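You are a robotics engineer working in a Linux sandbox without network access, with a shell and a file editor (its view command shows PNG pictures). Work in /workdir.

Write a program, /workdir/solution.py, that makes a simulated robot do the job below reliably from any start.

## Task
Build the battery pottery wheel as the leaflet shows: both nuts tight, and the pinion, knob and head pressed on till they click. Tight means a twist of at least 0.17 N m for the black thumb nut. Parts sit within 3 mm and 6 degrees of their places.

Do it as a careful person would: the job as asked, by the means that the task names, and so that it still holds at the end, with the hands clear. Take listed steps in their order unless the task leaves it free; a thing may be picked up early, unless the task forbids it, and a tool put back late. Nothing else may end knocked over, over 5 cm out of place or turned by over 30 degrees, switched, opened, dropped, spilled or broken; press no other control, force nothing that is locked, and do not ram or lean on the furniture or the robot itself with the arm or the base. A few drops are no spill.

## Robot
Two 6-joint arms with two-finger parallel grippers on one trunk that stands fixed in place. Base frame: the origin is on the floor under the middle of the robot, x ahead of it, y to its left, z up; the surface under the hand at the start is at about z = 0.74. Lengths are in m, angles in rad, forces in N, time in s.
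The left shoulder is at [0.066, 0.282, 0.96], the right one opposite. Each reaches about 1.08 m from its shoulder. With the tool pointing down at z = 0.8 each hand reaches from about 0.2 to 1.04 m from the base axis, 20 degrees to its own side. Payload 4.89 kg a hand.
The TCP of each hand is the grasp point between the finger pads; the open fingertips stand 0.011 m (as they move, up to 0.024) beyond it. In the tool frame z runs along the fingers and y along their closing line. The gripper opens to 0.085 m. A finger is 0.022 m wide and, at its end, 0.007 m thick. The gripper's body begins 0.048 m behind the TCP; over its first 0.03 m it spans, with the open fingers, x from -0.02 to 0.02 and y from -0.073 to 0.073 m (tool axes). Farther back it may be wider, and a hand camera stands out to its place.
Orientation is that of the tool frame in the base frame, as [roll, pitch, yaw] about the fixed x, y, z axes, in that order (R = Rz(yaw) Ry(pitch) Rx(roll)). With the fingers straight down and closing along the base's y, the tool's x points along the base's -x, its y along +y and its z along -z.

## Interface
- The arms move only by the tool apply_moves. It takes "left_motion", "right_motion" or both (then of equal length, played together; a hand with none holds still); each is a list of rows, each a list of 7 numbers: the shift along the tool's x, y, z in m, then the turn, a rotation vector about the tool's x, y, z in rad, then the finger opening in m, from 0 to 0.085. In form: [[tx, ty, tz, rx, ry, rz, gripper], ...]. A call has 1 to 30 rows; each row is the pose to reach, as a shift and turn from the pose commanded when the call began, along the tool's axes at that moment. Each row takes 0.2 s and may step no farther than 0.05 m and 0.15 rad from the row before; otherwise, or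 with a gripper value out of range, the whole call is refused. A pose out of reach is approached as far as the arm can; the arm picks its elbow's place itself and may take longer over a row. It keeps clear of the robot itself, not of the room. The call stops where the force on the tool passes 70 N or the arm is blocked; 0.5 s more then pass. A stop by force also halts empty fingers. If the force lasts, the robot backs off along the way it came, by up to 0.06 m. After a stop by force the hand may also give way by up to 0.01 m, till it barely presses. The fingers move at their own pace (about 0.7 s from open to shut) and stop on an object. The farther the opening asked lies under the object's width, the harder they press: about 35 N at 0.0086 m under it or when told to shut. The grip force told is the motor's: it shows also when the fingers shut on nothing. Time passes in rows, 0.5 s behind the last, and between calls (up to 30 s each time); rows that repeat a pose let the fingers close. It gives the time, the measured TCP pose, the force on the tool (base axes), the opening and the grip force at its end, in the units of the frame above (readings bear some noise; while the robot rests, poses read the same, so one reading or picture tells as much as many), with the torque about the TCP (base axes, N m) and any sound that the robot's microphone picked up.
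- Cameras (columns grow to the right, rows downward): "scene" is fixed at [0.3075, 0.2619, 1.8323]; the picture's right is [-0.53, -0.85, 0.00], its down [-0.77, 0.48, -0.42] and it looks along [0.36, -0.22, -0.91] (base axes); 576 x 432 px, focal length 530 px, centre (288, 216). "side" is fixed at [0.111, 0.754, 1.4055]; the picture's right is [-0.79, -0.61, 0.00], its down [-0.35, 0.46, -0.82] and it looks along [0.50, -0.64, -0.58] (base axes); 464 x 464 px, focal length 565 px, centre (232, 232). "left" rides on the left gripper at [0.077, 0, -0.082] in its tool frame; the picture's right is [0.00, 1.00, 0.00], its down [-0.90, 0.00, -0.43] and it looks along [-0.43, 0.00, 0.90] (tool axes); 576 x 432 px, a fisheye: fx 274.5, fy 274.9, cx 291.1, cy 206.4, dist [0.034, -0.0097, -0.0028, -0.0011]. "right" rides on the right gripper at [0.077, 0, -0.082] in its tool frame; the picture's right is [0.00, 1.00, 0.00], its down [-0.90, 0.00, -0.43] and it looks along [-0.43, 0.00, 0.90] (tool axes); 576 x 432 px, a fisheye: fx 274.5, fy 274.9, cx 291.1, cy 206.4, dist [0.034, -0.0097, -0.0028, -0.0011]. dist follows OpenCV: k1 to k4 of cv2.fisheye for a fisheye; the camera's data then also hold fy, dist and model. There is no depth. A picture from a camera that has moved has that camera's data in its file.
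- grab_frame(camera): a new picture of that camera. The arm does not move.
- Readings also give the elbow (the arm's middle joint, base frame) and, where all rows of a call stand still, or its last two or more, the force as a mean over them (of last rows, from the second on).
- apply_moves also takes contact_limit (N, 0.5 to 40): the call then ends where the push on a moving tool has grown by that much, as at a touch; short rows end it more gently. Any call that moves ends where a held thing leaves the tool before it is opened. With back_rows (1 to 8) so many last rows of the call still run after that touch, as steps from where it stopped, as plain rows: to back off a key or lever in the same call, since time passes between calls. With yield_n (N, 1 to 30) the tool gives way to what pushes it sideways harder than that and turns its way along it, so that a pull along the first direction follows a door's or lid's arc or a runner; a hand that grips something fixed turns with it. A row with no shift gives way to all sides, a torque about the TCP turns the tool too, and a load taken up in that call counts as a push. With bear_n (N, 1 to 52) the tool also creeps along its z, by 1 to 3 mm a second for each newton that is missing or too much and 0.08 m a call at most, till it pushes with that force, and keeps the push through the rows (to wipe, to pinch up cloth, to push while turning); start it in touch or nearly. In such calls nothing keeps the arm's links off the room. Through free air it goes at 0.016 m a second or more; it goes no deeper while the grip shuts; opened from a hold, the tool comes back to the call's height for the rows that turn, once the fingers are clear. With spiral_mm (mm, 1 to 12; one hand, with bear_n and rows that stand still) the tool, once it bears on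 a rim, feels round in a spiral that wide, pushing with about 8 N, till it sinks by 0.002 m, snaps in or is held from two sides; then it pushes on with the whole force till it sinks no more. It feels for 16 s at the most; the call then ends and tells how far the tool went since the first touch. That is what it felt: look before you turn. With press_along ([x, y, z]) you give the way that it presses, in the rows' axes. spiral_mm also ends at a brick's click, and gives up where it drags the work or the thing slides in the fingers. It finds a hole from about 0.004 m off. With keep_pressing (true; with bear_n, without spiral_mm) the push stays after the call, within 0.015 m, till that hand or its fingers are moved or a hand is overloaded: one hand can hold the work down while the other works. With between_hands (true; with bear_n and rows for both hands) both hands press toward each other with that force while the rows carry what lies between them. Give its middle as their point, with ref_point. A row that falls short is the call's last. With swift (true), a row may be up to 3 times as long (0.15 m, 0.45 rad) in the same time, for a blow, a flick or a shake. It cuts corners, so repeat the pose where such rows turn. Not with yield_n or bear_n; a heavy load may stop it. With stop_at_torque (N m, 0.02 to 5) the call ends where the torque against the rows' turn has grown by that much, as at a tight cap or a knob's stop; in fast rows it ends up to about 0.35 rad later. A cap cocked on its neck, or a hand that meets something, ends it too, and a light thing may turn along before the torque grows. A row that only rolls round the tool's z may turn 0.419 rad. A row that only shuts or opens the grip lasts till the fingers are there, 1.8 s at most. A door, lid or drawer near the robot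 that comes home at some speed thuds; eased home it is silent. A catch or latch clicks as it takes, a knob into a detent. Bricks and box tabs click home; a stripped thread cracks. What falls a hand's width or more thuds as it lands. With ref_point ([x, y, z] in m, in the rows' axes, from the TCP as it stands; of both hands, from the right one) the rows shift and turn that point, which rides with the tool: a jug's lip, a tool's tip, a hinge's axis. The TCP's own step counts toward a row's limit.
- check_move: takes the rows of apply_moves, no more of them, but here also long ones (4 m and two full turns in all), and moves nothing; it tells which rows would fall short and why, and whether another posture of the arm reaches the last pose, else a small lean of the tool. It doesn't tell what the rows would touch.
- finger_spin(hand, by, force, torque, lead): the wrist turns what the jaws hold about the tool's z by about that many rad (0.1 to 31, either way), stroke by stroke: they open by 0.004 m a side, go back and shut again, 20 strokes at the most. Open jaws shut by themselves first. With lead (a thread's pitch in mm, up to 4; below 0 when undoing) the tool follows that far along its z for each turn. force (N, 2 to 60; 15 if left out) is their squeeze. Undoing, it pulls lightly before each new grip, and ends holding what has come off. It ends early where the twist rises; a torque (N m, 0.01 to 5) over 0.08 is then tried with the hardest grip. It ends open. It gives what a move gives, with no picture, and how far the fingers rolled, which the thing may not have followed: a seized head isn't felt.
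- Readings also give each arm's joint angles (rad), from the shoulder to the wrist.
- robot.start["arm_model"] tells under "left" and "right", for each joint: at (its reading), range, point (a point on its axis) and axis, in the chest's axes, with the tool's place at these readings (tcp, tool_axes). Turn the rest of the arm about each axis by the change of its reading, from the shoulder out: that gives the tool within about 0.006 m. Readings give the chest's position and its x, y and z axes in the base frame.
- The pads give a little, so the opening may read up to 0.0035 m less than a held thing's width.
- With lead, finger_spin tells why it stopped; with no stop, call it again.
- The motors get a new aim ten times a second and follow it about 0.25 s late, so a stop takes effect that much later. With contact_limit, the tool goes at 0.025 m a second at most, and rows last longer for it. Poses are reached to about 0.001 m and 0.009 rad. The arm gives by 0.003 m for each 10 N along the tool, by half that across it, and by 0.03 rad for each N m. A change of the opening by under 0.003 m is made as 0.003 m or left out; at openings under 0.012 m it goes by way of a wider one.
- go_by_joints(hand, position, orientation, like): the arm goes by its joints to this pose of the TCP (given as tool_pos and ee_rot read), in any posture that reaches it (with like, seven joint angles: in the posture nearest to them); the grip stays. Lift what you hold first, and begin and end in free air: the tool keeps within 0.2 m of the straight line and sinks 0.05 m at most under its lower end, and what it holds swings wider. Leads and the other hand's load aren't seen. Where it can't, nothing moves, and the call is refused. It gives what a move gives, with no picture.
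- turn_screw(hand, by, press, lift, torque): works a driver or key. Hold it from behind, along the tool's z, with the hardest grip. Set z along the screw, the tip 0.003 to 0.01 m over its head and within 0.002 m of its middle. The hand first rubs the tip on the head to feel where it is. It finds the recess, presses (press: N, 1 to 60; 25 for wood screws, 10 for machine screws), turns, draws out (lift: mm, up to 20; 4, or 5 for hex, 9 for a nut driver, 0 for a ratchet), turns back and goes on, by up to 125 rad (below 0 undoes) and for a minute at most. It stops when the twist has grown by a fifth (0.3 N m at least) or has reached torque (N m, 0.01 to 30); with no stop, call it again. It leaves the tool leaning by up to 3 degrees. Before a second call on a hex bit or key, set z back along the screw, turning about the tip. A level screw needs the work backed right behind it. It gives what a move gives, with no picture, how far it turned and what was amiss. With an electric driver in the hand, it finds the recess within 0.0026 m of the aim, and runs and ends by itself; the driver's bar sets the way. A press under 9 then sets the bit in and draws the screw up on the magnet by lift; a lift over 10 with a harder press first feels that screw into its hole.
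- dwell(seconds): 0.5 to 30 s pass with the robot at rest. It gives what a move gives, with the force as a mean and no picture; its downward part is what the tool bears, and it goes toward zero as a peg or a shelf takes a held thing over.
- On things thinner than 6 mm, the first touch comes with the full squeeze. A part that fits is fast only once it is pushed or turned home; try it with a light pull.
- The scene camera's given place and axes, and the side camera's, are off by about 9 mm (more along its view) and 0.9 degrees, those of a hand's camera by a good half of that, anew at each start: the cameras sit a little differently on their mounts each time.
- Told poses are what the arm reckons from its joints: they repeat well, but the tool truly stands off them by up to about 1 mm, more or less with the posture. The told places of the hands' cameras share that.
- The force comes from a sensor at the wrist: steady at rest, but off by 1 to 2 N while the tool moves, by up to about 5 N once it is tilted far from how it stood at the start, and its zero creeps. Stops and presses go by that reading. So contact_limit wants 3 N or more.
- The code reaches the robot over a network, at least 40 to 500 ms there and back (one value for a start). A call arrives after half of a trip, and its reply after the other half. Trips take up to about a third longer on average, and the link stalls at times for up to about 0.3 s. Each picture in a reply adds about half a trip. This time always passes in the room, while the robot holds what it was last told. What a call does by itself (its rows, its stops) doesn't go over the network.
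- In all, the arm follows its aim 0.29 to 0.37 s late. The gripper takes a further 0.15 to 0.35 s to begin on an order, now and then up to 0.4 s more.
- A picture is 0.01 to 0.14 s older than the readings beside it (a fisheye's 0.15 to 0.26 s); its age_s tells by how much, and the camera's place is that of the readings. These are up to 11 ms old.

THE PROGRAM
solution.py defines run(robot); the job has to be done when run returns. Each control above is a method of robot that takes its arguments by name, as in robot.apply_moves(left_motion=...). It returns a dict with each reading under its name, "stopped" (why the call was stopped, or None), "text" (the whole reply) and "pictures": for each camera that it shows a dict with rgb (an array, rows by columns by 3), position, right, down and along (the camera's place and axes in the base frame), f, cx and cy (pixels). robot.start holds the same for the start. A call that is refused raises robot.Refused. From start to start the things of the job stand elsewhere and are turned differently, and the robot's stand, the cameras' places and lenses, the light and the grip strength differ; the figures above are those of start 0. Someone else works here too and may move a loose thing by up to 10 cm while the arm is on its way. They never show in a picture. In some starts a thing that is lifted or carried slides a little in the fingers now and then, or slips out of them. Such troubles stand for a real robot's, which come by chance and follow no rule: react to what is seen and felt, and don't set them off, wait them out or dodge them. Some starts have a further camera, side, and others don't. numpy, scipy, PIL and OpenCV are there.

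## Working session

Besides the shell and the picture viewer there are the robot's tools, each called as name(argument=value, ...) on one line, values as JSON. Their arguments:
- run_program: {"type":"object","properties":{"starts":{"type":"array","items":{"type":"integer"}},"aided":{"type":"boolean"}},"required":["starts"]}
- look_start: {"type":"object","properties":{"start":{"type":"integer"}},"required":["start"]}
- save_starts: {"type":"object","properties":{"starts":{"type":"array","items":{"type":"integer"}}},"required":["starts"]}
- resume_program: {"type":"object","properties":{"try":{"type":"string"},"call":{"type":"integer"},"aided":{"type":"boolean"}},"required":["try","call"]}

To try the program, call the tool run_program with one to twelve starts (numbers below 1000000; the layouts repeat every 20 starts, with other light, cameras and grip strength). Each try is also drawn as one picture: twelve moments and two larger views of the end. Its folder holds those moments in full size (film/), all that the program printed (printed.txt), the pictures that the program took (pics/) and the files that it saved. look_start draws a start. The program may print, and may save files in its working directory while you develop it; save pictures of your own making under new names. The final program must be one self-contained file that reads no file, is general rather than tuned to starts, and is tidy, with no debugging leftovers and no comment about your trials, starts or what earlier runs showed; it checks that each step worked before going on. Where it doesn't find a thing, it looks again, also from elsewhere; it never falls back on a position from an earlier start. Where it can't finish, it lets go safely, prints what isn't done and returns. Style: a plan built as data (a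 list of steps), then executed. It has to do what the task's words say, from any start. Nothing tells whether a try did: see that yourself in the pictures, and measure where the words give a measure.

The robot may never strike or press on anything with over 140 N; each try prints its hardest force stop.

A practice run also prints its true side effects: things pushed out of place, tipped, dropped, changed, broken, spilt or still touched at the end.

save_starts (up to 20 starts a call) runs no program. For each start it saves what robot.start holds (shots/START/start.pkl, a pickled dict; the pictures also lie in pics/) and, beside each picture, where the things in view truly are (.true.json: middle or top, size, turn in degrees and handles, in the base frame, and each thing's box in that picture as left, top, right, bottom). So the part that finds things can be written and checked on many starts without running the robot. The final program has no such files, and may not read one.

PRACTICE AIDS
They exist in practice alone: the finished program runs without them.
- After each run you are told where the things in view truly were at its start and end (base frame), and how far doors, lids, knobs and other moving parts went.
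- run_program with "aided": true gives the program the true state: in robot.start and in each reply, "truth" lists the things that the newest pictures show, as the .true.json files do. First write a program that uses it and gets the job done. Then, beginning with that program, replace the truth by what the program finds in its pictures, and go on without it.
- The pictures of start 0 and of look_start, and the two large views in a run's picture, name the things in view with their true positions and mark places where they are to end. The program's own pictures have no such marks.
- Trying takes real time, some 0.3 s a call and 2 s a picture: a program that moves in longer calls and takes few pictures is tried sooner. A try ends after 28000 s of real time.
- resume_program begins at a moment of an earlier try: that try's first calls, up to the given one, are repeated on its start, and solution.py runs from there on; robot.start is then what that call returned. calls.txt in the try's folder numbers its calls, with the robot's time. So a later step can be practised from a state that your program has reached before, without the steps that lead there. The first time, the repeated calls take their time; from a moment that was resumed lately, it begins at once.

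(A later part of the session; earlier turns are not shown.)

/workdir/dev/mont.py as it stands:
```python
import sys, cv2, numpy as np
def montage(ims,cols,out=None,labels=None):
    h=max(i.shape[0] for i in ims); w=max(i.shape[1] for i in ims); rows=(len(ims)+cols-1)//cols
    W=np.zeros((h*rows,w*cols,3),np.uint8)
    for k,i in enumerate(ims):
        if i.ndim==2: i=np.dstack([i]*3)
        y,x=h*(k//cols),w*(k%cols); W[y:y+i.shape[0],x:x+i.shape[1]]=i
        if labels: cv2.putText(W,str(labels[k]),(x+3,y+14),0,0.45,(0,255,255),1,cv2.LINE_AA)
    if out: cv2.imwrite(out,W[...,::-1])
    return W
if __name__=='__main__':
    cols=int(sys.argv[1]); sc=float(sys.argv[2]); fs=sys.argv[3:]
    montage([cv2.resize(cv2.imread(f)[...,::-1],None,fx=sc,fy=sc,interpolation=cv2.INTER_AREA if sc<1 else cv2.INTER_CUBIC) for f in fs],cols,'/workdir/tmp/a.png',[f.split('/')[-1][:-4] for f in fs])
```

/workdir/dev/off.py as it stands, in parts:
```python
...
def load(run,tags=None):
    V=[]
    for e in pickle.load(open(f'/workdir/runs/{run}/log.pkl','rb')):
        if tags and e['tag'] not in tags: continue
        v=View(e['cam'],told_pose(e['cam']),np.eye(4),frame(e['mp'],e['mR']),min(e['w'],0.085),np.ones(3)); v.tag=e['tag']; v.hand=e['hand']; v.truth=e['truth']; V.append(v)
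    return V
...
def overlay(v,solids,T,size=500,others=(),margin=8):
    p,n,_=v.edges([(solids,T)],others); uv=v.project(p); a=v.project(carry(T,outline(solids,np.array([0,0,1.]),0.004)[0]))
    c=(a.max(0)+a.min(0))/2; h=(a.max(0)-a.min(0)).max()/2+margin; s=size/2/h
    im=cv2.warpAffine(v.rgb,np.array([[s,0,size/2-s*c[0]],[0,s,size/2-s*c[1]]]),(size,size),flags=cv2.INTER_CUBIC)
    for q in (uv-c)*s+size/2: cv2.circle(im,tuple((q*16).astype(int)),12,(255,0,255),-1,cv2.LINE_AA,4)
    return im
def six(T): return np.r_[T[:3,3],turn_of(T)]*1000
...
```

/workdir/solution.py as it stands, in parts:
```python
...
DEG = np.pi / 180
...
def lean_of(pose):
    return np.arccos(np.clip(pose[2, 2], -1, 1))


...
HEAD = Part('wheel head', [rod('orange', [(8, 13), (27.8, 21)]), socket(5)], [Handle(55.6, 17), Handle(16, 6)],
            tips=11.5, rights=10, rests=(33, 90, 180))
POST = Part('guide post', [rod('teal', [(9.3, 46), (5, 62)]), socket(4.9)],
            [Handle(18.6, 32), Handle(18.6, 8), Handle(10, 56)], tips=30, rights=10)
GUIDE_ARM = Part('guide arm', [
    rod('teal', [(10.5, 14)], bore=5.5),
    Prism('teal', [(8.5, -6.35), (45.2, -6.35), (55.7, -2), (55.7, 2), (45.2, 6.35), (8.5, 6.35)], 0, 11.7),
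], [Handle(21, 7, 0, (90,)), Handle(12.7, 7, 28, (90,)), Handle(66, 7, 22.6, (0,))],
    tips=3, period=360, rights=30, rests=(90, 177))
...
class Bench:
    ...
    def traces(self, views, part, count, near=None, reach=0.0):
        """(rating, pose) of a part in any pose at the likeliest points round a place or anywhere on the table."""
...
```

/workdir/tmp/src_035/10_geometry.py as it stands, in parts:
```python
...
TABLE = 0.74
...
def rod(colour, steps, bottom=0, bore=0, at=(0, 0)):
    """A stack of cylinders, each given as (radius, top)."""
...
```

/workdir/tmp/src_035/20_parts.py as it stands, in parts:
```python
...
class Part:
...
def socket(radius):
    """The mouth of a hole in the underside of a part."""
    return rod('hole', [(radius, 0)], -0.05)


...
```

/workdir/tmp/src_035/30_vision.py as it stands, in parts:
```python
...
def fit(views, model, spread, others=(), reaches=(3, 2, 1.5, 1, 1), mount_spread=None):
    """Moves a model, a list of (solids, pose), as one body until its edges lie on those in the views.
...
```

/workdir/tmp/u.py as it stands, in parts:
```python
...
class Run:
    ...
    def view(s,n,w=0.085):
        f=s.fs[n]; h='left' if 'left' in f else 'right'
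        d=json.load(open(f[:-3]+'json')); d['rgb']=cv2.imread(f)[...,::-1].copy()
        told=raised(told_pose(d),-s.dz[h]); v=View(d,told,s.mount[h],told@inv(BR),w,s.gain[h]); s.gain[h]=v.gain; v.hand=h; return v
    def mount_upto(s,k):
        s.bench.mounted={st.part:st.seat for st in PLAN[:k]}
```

```bash
cd /workdir && cat > tmp/cl.py <<'E'
import glob,sys
for a in sys.argv[1:]:
    run,lo,hi=a.split(':'); lo,hi=int(lo),int(hi)
    L=[l.split() for l in open(f'runs/{run}/calls.txt')]
    fs=sorted(glob.glob(f'runs/{run}/pics/*.png'),key=lambda f:int(f.split('/')[-1].split('_')[0]))
    fs=[f.split('/')[-1][:-4] for f in fs if not f.split('/')[-1].startswith('000')]
    k=0;t0=0;out=[];cur=0
    for l in L:
        n,t,name=int(l[0]),float(l[1]),l[3]
        tag=''
        if name=='grab_frame': tag=fs[k];k+=1;cur=int(tag.split('_')[0])
        if lo<=cur<hi: out.append(f"{n}:{'['+tag+']' if tag else name[:5]}({t-t0:.1f})")
        t0=t
    print(run,' '.join(out))
E
python tmp/cl.py 035_start81:612:622 035_start86:326:336 035_start89:336:347 035_start81:664:670 035_start86:508:514 035_start88:336:344 035_start90:413:421 035_start90:62:75 035_start90:333:346 035_start81:288:300; cat dev/dims.py | head -60; cat dev/off.py | head -60
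```

```text
035_start81 557:[612_right](0.6) 558:apply(2.7) 559:apply(1.9) 560:[615_right](0.4) 561:apply(5.5) 562:apply(1.6) 563:apply(1.4) 564:apply(1.3) 565:apply(2.5) 566:[621_right](0.5) 567:apply(3.8)
035_start86 286:[326_right](0.2) 287:apply(2.2) 288:apply(1.3) 289:[329_right](0.1) 290:apply(2.7) 291:apply(1.7) 292:apply(1.1) 293:apply(0.9) 294:apply(4.7) 295:[335_right](0.2) 296:apply(3.4)
035_start89 297:[336_right](0.1) 298:apply(2.2) 299:apply(1.3) 300:[340_right](0.1) 301:apply(3.5) 302:apply(1.3) 303:apply(1.1) 304:apply(0.9) 305:apply(5.1) 306:[346_right](0.1) 307:apply(3.4)
035_start81 607:[664_left](0.3) 608:apply(3.0) 609:apply(1.6) 610:[667_left](0.5) 611:apply(4.9) 612:[669_left](0.5) 613:apply(3.0)
035_start86 459:[508_left](0.1) 460:apply(2.3) 461:apply(1.3) 462:[511_left](0.1) 463:apply(5.1) 464:[513_left](0.1) 465:apply(2.3)
035_start88 297:[336_right](0.1) 298:apply(2.3) 299:apply(1.3) 300:[340_right](0.1) 301:apply(5.3) 302:apply(1.1) 303:[343_right](0.1) 304:apply(2.5)
035_start90 369:[413_left](0.3) 370:apply(2.5) 371:apply(1.8) 372:[417_left](0.2) 373:apply(5.5) 374:apply(1.5) 375:[420_left](0.5) 376:apply(2.8)
035_start90 48:[062_left](0.3) 49:apply(2.4) 50:apply(1.5) 51:[065_left](0.3) 52:apply(1.8) 53:apply(1.5) 54:apply(1.3) 55:apply(1.1) 56:apply(5.4) 57:apply(1.3) 58:[074_left](0.3) 59:apply(3.6)
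035_start90 292:[333_left](0.2) 293:apply(3.1) 294:apply(2.3) 295:[337_left](0.3) 296:apply(2.2) 297:apply(2.1) 298:apply(1.5) 299:apply(1.3) 300:apply(1.1) 301:apply(5.3) 302:apply(4.0) 303:[345_right](0.3) 304:apply(3.7)
035_start81 247:[288_left](0.4) 248:apply(2.8) 249:apply(2.2) 250:[291_left](0.5) 251:apply(3.7) 252:[293_left](0.5) 253:apply(2.5) 254:apply(2.0) 255:apply(1.5) 256:apply(1.2) 257:apply(4.0) 258:[299_left](0.4) 259:apply(4.0)
from vis import *
from mont import montage
import pickle
def dimfit(views,build,P,free,reaches=(3,2,1.5,1,1,0.8,0.8),step=1.5*MM,pervw=0,occl=None):
    """P: dict of params incl. X,Y,Z (mm), YAW (deg), M0..M5 (mm, mrad)"""
    P=dict(P); keys=list(free)
    E=[np.zeros(6) for v in views]
    def state(P):
        return build(P),upright(P['X']*MM,P['Y']*MM,P['Z']*MM,np.radians(P['YAW'])),nudge(np.array([P[f'M{i}'] for i in range(6)])*MM)
    for reach in reaches:
        S,T,M=state(P); pert=[state({**P,k:P[k]+1e-3}) for k in keys]
        H=np.eye(len(keys))*0.3; g=np.zeros(len(keys)); st=[]; back=[]
        for v,e in zip(views,E):
            v.pose=v.told@M@nudge(e*MM); eye=carry(inv(T),v.pose[:3,3]); p,t=outline(S,eye,step); W=carry(T,p)
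            ok=visible(v,[(S,T)]+(occl(v) if occl else []),W)
            uv,n=normals(v,W[ok],t[ok]@T[:3,:3].T); off,w=nearest_edge(v,uv,n,reach); w=w/(1+(off/(0.5*reach))**2)
            J=[]
            for k,(S2,T2,M2) in zip(keys,pert):
                p2=p if k in('X','Y','Z','YAW') or k[0]=='M' else outline(S2,eye,step)[0]
                J.append(((v.pixels(carry(inv(v.told@M2@nudge(e*MM))@T2,p2[ok]))-uv)*n).sum(1)/1e-3 if len(p2)==len(p) else 0*off)
            J=np.array(J).T
            A=J.T@(J*w[:,None]); b=J.T@(w*off)
            if pervw:
                K=np.array([((v.pixels(carry(inv(v.pose@nudge(np.eye(6)[i]*1e-6)),W[ok]))-uv)*n).sum(1)/1e-3 for i in range(6)]).T
                pr=np.diag(1/np.array([1,1,1,3,3,3.])**2)/pervw**2
                D=np.linalg.inv(K.T@(K*w[:,None])+pr); B=J.T@(K*w[:,None]); c=K.T@(w*off)-pr@e
                A=A-B@D@B.T; b=b-B@D@c; back.append((D,B,c))
            H+=A; g+=b; st.append((np.sqrt((w*off**2).sum()/w.sum()),w.mean()))
        d=np.linalg.solve(H,g)
        for k,x in zip(keys,d): P[k]+=x
        for e,(D,B,c) in zip(E,back): e+=D@(c-B.T@d)
    print('rms,w',np.mean(st,0).round(2),' '.join(f'{k}={P[k]:.2f}' for k in keys))
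    S,T,M=state(P)
    for v,e in zip(views,E): v.pose=v.told@M@nudge(e*MM)
    return P,S,T,np.array(E)
def overlay(v,S,T,size=600,others=(),margin=8):
    p,t=outline(S,carry(inv(T),v.pose[:3,3]),1.2*MM); W=carry(T,p); a=v.project(W); uv=a[visible(v,[(S,T)]+list(others),W)]
    c=(a.max(0)+a.min(0))/2; h=(a.max(0)-a.min(0)).max()/2+margin; s=size/2/h
    im=cv2.warpAffine(v.rgb,np.array([[s,0,size/2-s*c[0]],[0,s,size/2-s*c[1]]]),(size,size),flags=cv2.INTER_CUBIC)
    for q in (uv-c)*s+size/2: cv2.circle(im,tuple((q*16).astype(int)),12,(255,0,255),-1,cv2.LINE_AA,4)
    return im
def rod(col,steps,at=(0,0),z=0,hole=0):
    pr=[(hole,z)]
    for r,top in steps: pr+=[(r,z),(r,top)]; z=top
    return Lathe(col,pr+[(hole,z)]+([pr[0]] if hole else []),at)
def finger_boxes(w):
    tip=-32.6+np.sqrt(57**2-(w/2-6.7)**2)
    return [b for s in(-1,1) for b in (box('f',0,s*(w/2+6),24,14,tip-42,tip+1),box('f',0,s*(w/2+20),42,38,-70,tip-34))]+[box('f',0,0,70,100,-120,-55)]
class Gear(Lathe):
    def __init__(s,colour,teeth,root,tip,z,wr,wt):
        super().__init__(colour,[(0,0),((root+tip)/2,0),((root+tip)/2,z),(0,z)])
        pts=[complex(r,w)*np.exp(2j*np.pi*k/teeth) for k in range(teeth+1) for r,w in((root,-wr),(tip,-wt),(tip,wt),(root,wr))][:-3]
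        s.rim=np.c_[np.real(pts),np.imag(pts),np.full(len(pts),z)]*MM
    def curves(s,eye,step):
        yield s.rim
import os; os.environ['OMP_NUM_THREADS']=os.environ['OPENBLAS_NUM_THREADS']='1'
import sys,pickle,glob,time; sys.path.insert(0,'/workdir/dev')
import wheel
from wheel import *
from mont import montage
np.set_printoptions(suppress=True,precision=2,linewidth=170)
NAMES={'wheel chassis':CHASSIS,'battery pack':BATTERY,'blue speed control':CONTROL,'motor':MOTOR,'black spacer sleeve':SLEEVE,'brass thrust bearing':BEARING,'yellow idler gear':IDLER,'spindle gear':SPINDLE_GEAR,'green wheel cover':COVER,'purple slip pan':PAN,'teal guide post':POST,'teal guide arm':GUIDE_ARM,'red pinion':PINION,'white speed knob':KNOB}
def true_poses(truth):
    out={}; nuts=list(NUTS)
    for t in truth:
        if t['name']=='black thumb nut':
            if not nuts: continue
            p=nuts.pop(0)
        elif t['name'] in NAMES: p=NAMES[t['name']]
        else: continue
        T=upright(*t['centre'][:2],t['foot_top_z'][0],np.radians(t['yaw']))
        if p is GUIDE_ARM: T=T@frame((-0.0227,0,0))
        out[p]=T
    return out
def load(run,tags=None):
    V=[]
    for e in pickle.load(open(f'/workdir/runs/{run}/log.pkl','rb')):
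        if tags and e['tag'] not in tags: continue
        v=View(e['cam'],told_pose(e['cam']),np.eye(4),frame(e['mp'],e['mR']),min(e['w'],0.085),np.ones(3)); v.tag=e['tag']; v.hand=e['hand']; v.truth=e['truth']; V.append(v)
    return V
def all_truth(V):
    d={}
    for v in V:
        for t in v.truth or []: d[(t['name'],round(t['centre'][0],2),round(t['centre'][1],2))]=t
    return true_poses(d.values())
def overlay(v,solids,T,size=500,others=(),margin=8):
    p,n,_=v.edges([(solids,T)],others); uv=v.project(p); a=v.project(carry(T,outline(solids,np.array([0,0,1.]),0.004)[0]))
    c=(a.max(0)+a.min(0))/2; h=(a.max(0)-a.min(0)).max()/2+margin; s=size/2/h
    im=cv2.warpAffine(v.rgb,np.array([[s,0,size/2-s*c[0]],[0,s,size/2-s*c[1]]]),(size,size),flags=cv2.INTER_CUBIC)
    for q in (uv-c)*s+size/2: cv2.circle(im,tuple((q*16).astype(int)),12,(255,0,255),-1,cv2.LINE_AA,4)
    return im
def six(T): return np.r_[T[:3,3],turn_of(T)]*1000
def views(run):
    """Views of a harness run, by picture number."""
    import cv2
    V={}
    for e in pickle.load(open(f'/workdir/runs/{run}/views.pkl','rb')):
        V[e['n']]=e
    return V
def view(run,e):
    import cv2
    rgb=cv2.imread(sorted((f for f in glob.glob(f'/workdir/runs/{run}/pics/*.png') if '/000_' not in f),key=lambda f:int(f.split('/')[-1].split('_')[0]))[e['n']-1])[...,::-1].copy()
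    if 'GAIN' in os.environ: rgb=np.clip(rgb*np.array(eval(os.environ['GAIN']))+np.random.default_rng(0).normal(0,1.5,rgb.shape),0,255).astype(np.uint8)
    v=View(dict(rgb=rgb,f=e['focal'][0],fy=e['focal'][1],cx=e['centre'][0],cy=e['centre'][1],dist=e['dist'][:4][::-1]),e['told'],inv(e['told'])@e['pose'],e['tool'],min(e['w'],0.085),np.ones(3))
    v.truth=e['truth']; v.hand=e['hand']; return v
```

```bash
cd /workdir && python - <<'E'
import cv2,numpy as np,sys
sys.path.insert(0,'dev'); from mont import montage
L=[('81','326_left'),('81','349_right'),('81','416_left'),('81','450_right'),('81','479_left'),('81','566_right'),('81','615_right'),('86','329_right'),('89','340_right')]
ims=[cv2.resize(cv2.imread(f'runs/035_start{s}/pics/{n}.png')[110:350,170:410,::-1],(420,420),interpolation=cv2.INTER_CUBIC) for s,n in L]
montage(ims,3,'tmp/a.png',[s+' '+n for s,n in L])
E
```

```text
(no output)
```

View /workdir/tmp/a.png

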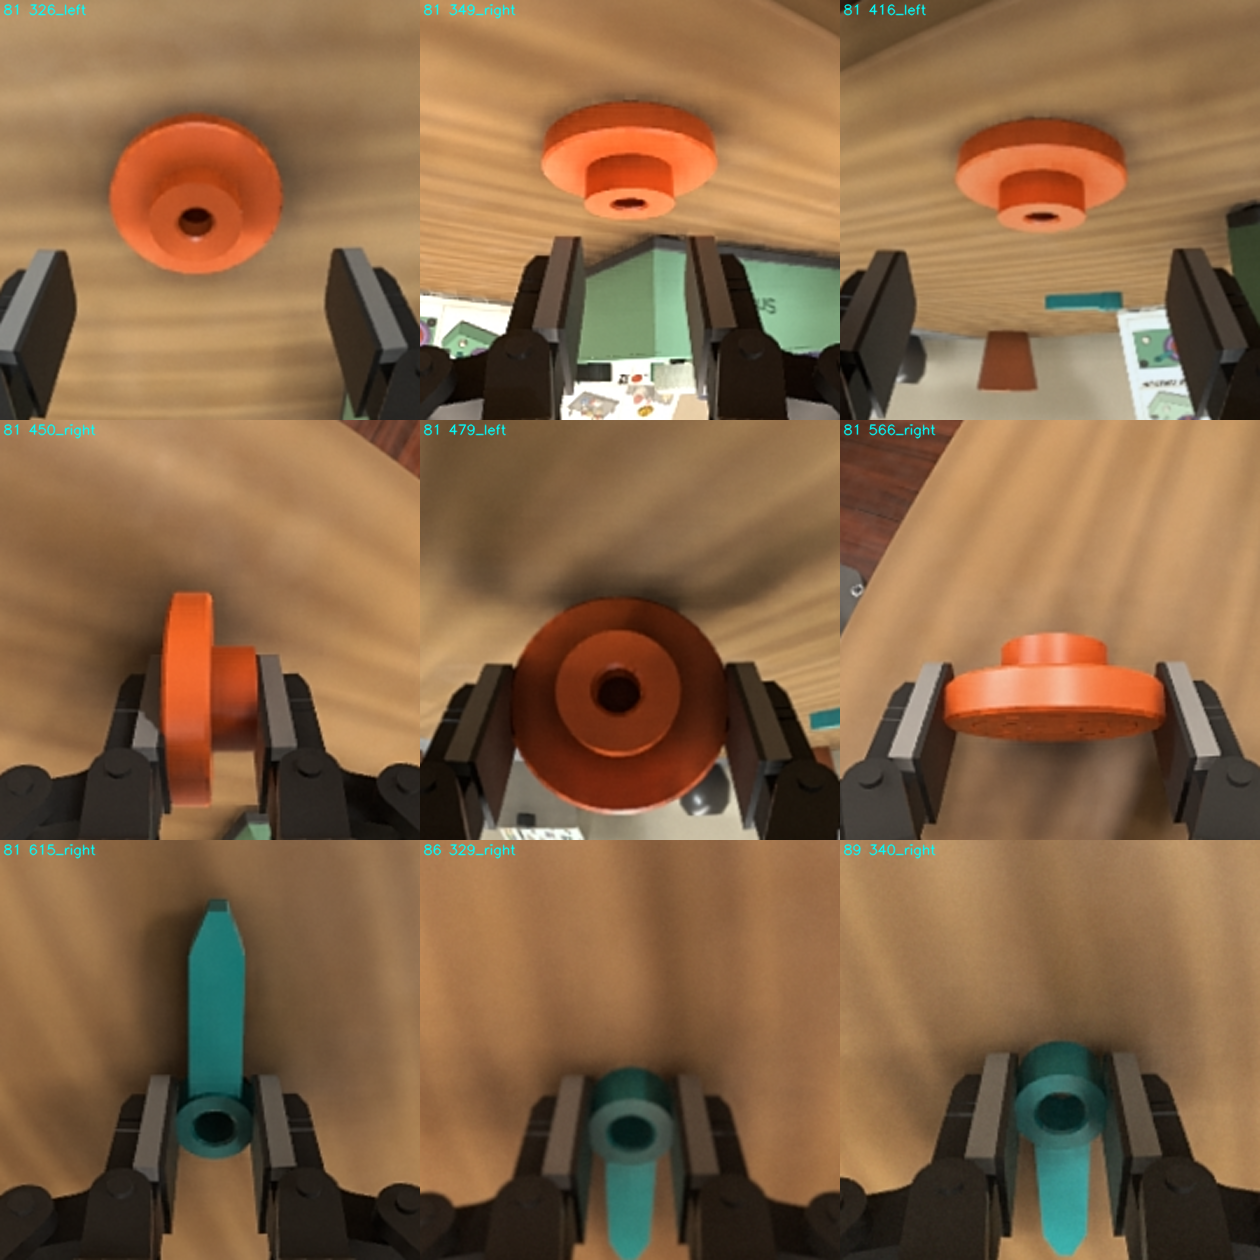

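```bash
cd /workdir && diff -q dev/src tmp/src_035; cat > tmp/h1.py <<'E'
import sys; sys.path.insert(0,'tmp')
from u import *
R=Run('035_start81')
pickle.dump(R,open('tmp/R81.pkl','wb'))
ns=[333,335,337,341,343,345]
V=[R.view(n) for n in ns]
R.mount_upto(13)
for p in (POST,GUIDE_ARM): pass
m=R.bench.traces(V,HEAD,2,None,0.0)[:2]
for r,p in m: print(r,six(p),lean_of(p)/DEG)
pickle.dump(m,open('tmp/m81.pkl','wb'))
E
time python tmp/h1.py; sed -n '/^def colour_match/,/^# ----.*hand/p' solution.py | head -150
```

```text
0.24649844562844836 [  603.93    -0.8    761.   -2057.07 -2374.46    -0.  ] 179.99999829245272
0.0 [ 742.13   31.62  877.95 -102.11  -69.27    0.06] 7.069615166103045
def colour_match(view, part, pose, others):
    """The share that a part explains of what stands out from the background in and close round its silhouette.

    Also sets how the part's material is lit in the view.
    """
    low, high = view.window(part, pose, 10)
    grid = lattice(low, high, max(1, (high - low).max() / 70))
    shape, pixels, scene = grid.shape[:2], grid.reshape(-1, 2), [(part.solids, pose), *others]
    rays = view.rays(pixels)
    _, which, level = cast(scene, view.eye, rays)
    own = (which >= 0) & (which < len(part.solids))
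    near = maximum_filter(own.reshape(shape), 11).ravel() & view.inside(pixels)
    near &= cast(view.screens, view.eye, rays)[1] < 0
    if (own & near).sum() < 20:
        return 0.0
    seen, inner = np.log(sample(view.rgb, pixels)[near] + 35.0), maximum_filter(own.reshape(shape), 3).ravel()[near]

    def misfit(colours):
        colours = cv2.GaussianBlur(colours.reshape(*shape, 3), (0, 0), 1).reshape(-1, 3)
        error = seen - np.log(colours[near] + 35)
        error -= 0.75 * error.mean(1, keepdims=True)
        return ((error - 0.8 * error.mean()) ** 2).sum(1)

    def misfit_in(light):
        view.light[part.colour] = light
        return misfit(view.colours(scene, which, level))[inner].sum()

    under_hand = norm(carry(pose, part.middle) - view.tool[:3, 3]) < 0.07
    best = misfit_in(min((0, 0.4, 0.8, 1.2) + (-0.25, -0.45, -0.65) * bool(under_hand), key=misfit_in))
    bare = misfit(view.paint(others, pixels))
    alike = np.min([misfit(view.colours(scene, 0 * which, 0 * level + facing)) for facing in (0, 0.5, 1)], axis=0)
    return max(0, bare[inner].sum() - best) / (bare[inner].sum() + np.maximum(bare - alike, 0)[~inner].sum())


def rate(views, part, pose, spread, others, **options):
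    """Fits a part from a pose; gives how sure it is that the part is there, from 0 to 1, and the fitted pose."""
    for view in views:
        colour_match(view, part, pose, others)
    phases = (0, -1 / 3, 1 / 3) if isinstance(part.solids[0], Gear) else (0,)
    starts = [pose @ upright(0, 0, 0, phase * part.period * DEG) for phase in phases]
    pose, support = max((fit(views, [(part.solids, start)], spread, others, **options) for start in starts),
                        key=lambda result: result[1])
    return support * np.mean([colour_match(view, part, pose, others) for view in views]) ** 2, pose


def cloud_of(things):
    return np.concatenate([np.zeros((0, 3))] + [carry(pose, part.cloud) for part, pose in things])


def neighbours(known, part, pose):
    return [(thing.solids, at) for thing, at in known
            if thing is not part and apart(at, pose) < thing.radius + part.radius + 0.05]


def headroom(points, known):
    """Height of each point over the table, or over the top of what is known to stand there."""
    eye = points.mean(0) + (0, 0, 100)
    depth = cast([(part.solids, pose) for part, pose in known], eye, unit(points - eye))[0]
    return np.minimum(depth - norm(points - eye, axis=1), points[:, 2] - TABLE)


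def best_views(backdrops, part, point, count=3):
    """The backdrops that show a place largest and from most nearly above."""
    def merit(backdrop):
        view = backdrop.view
        shown = view.shows(point + lattice((-1, -1, 0), (1, 1, 0), 1).reshape(-1, 3) * 0.6 * part.radius).mean()
        return shown ** 2 * (view.eye[2] - point[2]) / norm(view.eye - point) ** 2
    merits = np.array([merit(backdrop) for backdrop in backdrops])
    return [backdrops[i] for i in np.argsort(-merits)[:count] if merits[i] >= 0.2 * merits.max()]


def match_standing(backdrops, part, point, yaws, known):
    """The best (rating, pose) of a part that stands upright with its core near a point."""
    chosen, others = best_views(backdrops, part, point), neighbours(known, part, frame(point))
    trial = Trial(chosen, part, point, others)
    core, views = frame(part.core), [backdrop.view for backdrop in chosen]
    starts = sorted((upright(*point, yaw) @ inv(core) for yaw in yaws), key=trial.gain)[-4:]
    steps = [part.radius / 6, part.radius / 6, 0, 0, 0, 0.15 * part.keyed]
    pose = max((trial.climb(start, steps) for start in starts), key=lambda result: result[0])[1]
    reaches = (12, 8, 5, 3, 2, 1.5) if part.radius > 0.1 else (3, 2, 1.5, 1, 1)
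    matches = [rate(views, part, pose, freedom(part, pose, 0.01), others, reaches=reaches)]
    if part.period == 360:      # its outline may be much the same when it is turned round
        twin = matches[0][1] @ frame(part.middle) @ upright(0, 0, 0, np.pi) @ frame(-part.middle)
        matches.append(rate(views, part, twin, freedom(part, twin, 0.01), others, reaches=reaches))
    return max(matches, key=lambda match: match[0])


def settled(part, pose):
    """The nearest pose in which a part stays on the table by itself."""
    up, core = pose[2, :3], frame(part.core)
    tilt = min((0, *part.rests), key=lambda rest: abs(rest * DEG - lean_of(pose))) * DEG
    side = np.arctan2(up[1], up[0])
    side -= wrap(side, np.pi / 2) * part.keyed
    rest = np.array([np.sin(tilt) * np.cos(side), np.sin(tilt) * np.sin(side), np.cos(tilt)])
    pose = pose @ core @ frame(axes=rot(unit(np.cross(rest, up)) * np.arccos(min(1, rest @ up)))) @ inv(core)
    return raised(pose, TABLE - carry(pose, part.cloud)[:, 2].min())


def match_fallen(backdrops, part, point, known):
    """The best (rating, pose) of a part that rests in any way with its core near a point."""
    chosen, others = best_views(backdrops, part, point), neighbours(known, part, frame(point))
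    views, trial = [backdrop.view for backdrop in chosen], Trial(chosen, part, point, others)
    size, core, steepest = norm(part.high - part.middle), frame(part.core), max(part.rests) + 20

    def borne(pose):
        """From 0 to 1, how well a pose neither floats nor lies in something; only the cover is hollow."""
        heights = headroom(carry(pose, part.cloud), known)
        sunk = (heights < -2 * MM).mean() * (part is not COVER)
        return np.exp(-(sunk / 0.2) ** 2 - (max(0, heights.min()) / 0.005) ** 2)

    def refined(pose):
        rating, pose = rate(views, part, pose, np.repeat([0.005, 0.15], 3), others,
                            reaches=(12, 8) * (part is COVER) + (5, 3, 2, 1.5, 1, 1))
        cloud, rest = carry(pose, part.cloud), settled(part, pose)
        found = [(rating * borne(pose), raised(pose, max(0, TABLE - cloud[:, 2].min())))]
        if norm(carry(rest, part.cloud) - cloud, axis=1).max() < 7 * MM:
            rating, rest = rate(views, part, rest, freedom(part, rest, 0.002), others)
            found.append((1.3 * rating * borne(rest), rest))
        return found if lean_of(pose) < steepest * DEG else [(0, rest)]

    spins, matches = range(0, part.period, 45) if part.keyed else [0], []
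    for tilt in [tilt for tilt in (0, 15, 40, 65, 90, 120, 150, 180) if tilt < steepest]:
        steps = np.array([size / 6, size / 6, size / 6, 0.25 * (tilt > 0), 0.25 * (tilt > 0), 0.25 * part.keyed])
        tilted = frame(axes=rot([0, tilt * DEG, 0]))
        starts = [upright(*point, heading * DEG) @ tilted @ upright(0, 0, 0, spin * DEG) @ inv(core)
                  for heading in range(0, 360 if tilt % 180 or part.keyed else 1, 30) for spin in spins]
        for start in sorted(starts, key=trial.gain)[-2:]:
            matches += refined(trial.climb(start, steps)[1])
    # Much the same outline shows when the part is turned round or over.
    for axis in [0, 1, 2, 0, 1, 2] if part.keyed else [0, 0]:
        twin = max(matches, key=lambda match: match[0])[1] @ core @ frame(axes=rot(np.pi * np.eye(3)[axis])) @ inv(core)
        matches += refined(twin) if lean_of(twin) < steepest * DEG else []
    rating, pose = max(matches, key=lambda match: match[0])
    return rating, part.overturned(pose) if part.reversible and pose[2, 2] < 0 else pose


def table_outline(views):
    """The corners of the table's top, as far as the views show it."""
    cells = lattice((0.2, -0.8, TABLE), (1.3, 0.8, TABLE), 0.01)[:, :, 0]
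    votes = 0
    for view in views:
        shown = view.shows(cells.reshape(-1, 3)).reshape(cells.shape[:2])
        votes = votes + shown * (likeness_to_wood(view, sample(view.rgb, view.project(cells))) - 0.45)
    wooden = cv2.morphologyEx((votes > 0).astype(np.uint8), cv2.MORPH_OPEN, np.ones((7, 7))) > 0
    return cv2.convexHull(cells[wooden][:, :2].astype(np.float32))[:, 0]
# ---------------------------------------------------------------- the hands
real	0m34.939s
user	0m33.795s
sys	0m0.339s
```

```bash
cd /workdir && cat > tmp/h2.py <<'E'
import sys; sys.path.insert(0,'tmp')
from u import *
R=pickle.load(open('tmp/R81.pkl','rb')); pose0=pickle.load(open('tmp/m81.pkl','rb'))[0][1]
def head(rh,zh,H,R_=27.8,s=5): return Part('wheel head',[rod('orange',[(rh,zh),(R_,H)]),socket(s)])
sets={'a':[326,341,343,345,349],'b':[364,366,368,371],'c':[385,388,390,394],'d':[410,412,414,416]}
Vs={k:[R.view(n,0.068 if n in(326,371,416) else 0.028 if n in (349,394) else 0.085) for n in ns] for k,ns in sets.items()}
def score(P,show=False):
    p=head(*P); out=[]; ims=[]
    for k,V in Vs.items():
        T=pose0.copy(); T[2,3]=TABLE+p.height
        T,s=fit(V,[(p.solids,T)],[0.01,0.01,0,0,0,0],reaches=(8,6,4,2.5,1.5,1,0.7,0.5,0.5)); out.append(s)
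        if show: print(k,six(T)[:3],round(s,3)); ims+=[overlay(v,p.solids,T,250) for v in V]
    if show: montage(ims,5,'tmp/a.png')
    return np.mean(out)
print('old',score((8,13,21),True))
P=np.array([14,11,21,27.8,5.]); best=score(P)
for st in (1,0.5,0.25):
    for _ in range(3):
        ch=False
        for i in range(5):
            for sg in (1,-1):
                Q=P.copy(); Q[i]+=sg*st; s=score(Q)
                if s>best: best,P,ch=s,Q,True; break
        if not ch: break
    print(st,P,best)
score(P,True)
E
time python tmp/h2.py
```

```text
a [603.84  -0.91 761.  ] 0.209
b [598.7    1.86 761.  ] 0.274
c [597.52   5.91 761.  ] 0.229
d [599.16   7.14 761.  ] 0.241
old 0.23848925443150043
1 [14.  12.  21.  27.8  5. ] 0.34910343054267146
0.5 [14.  12.  20.5 28.3  5. ] 0.40900509910711863
0.25 [14.   11.5  19.75 28.3   5.25] 0.4324058753833635
a [604.14  -0.93 759.75] 0.456
b [598.79   1.97 759.75] 0.461
c [597.54   5.84 759.75] 0.389
d [599.45   6.91 759.75] 0.423
real	0m44.549s
user	0m43.458s
sys	0m0.209s
```

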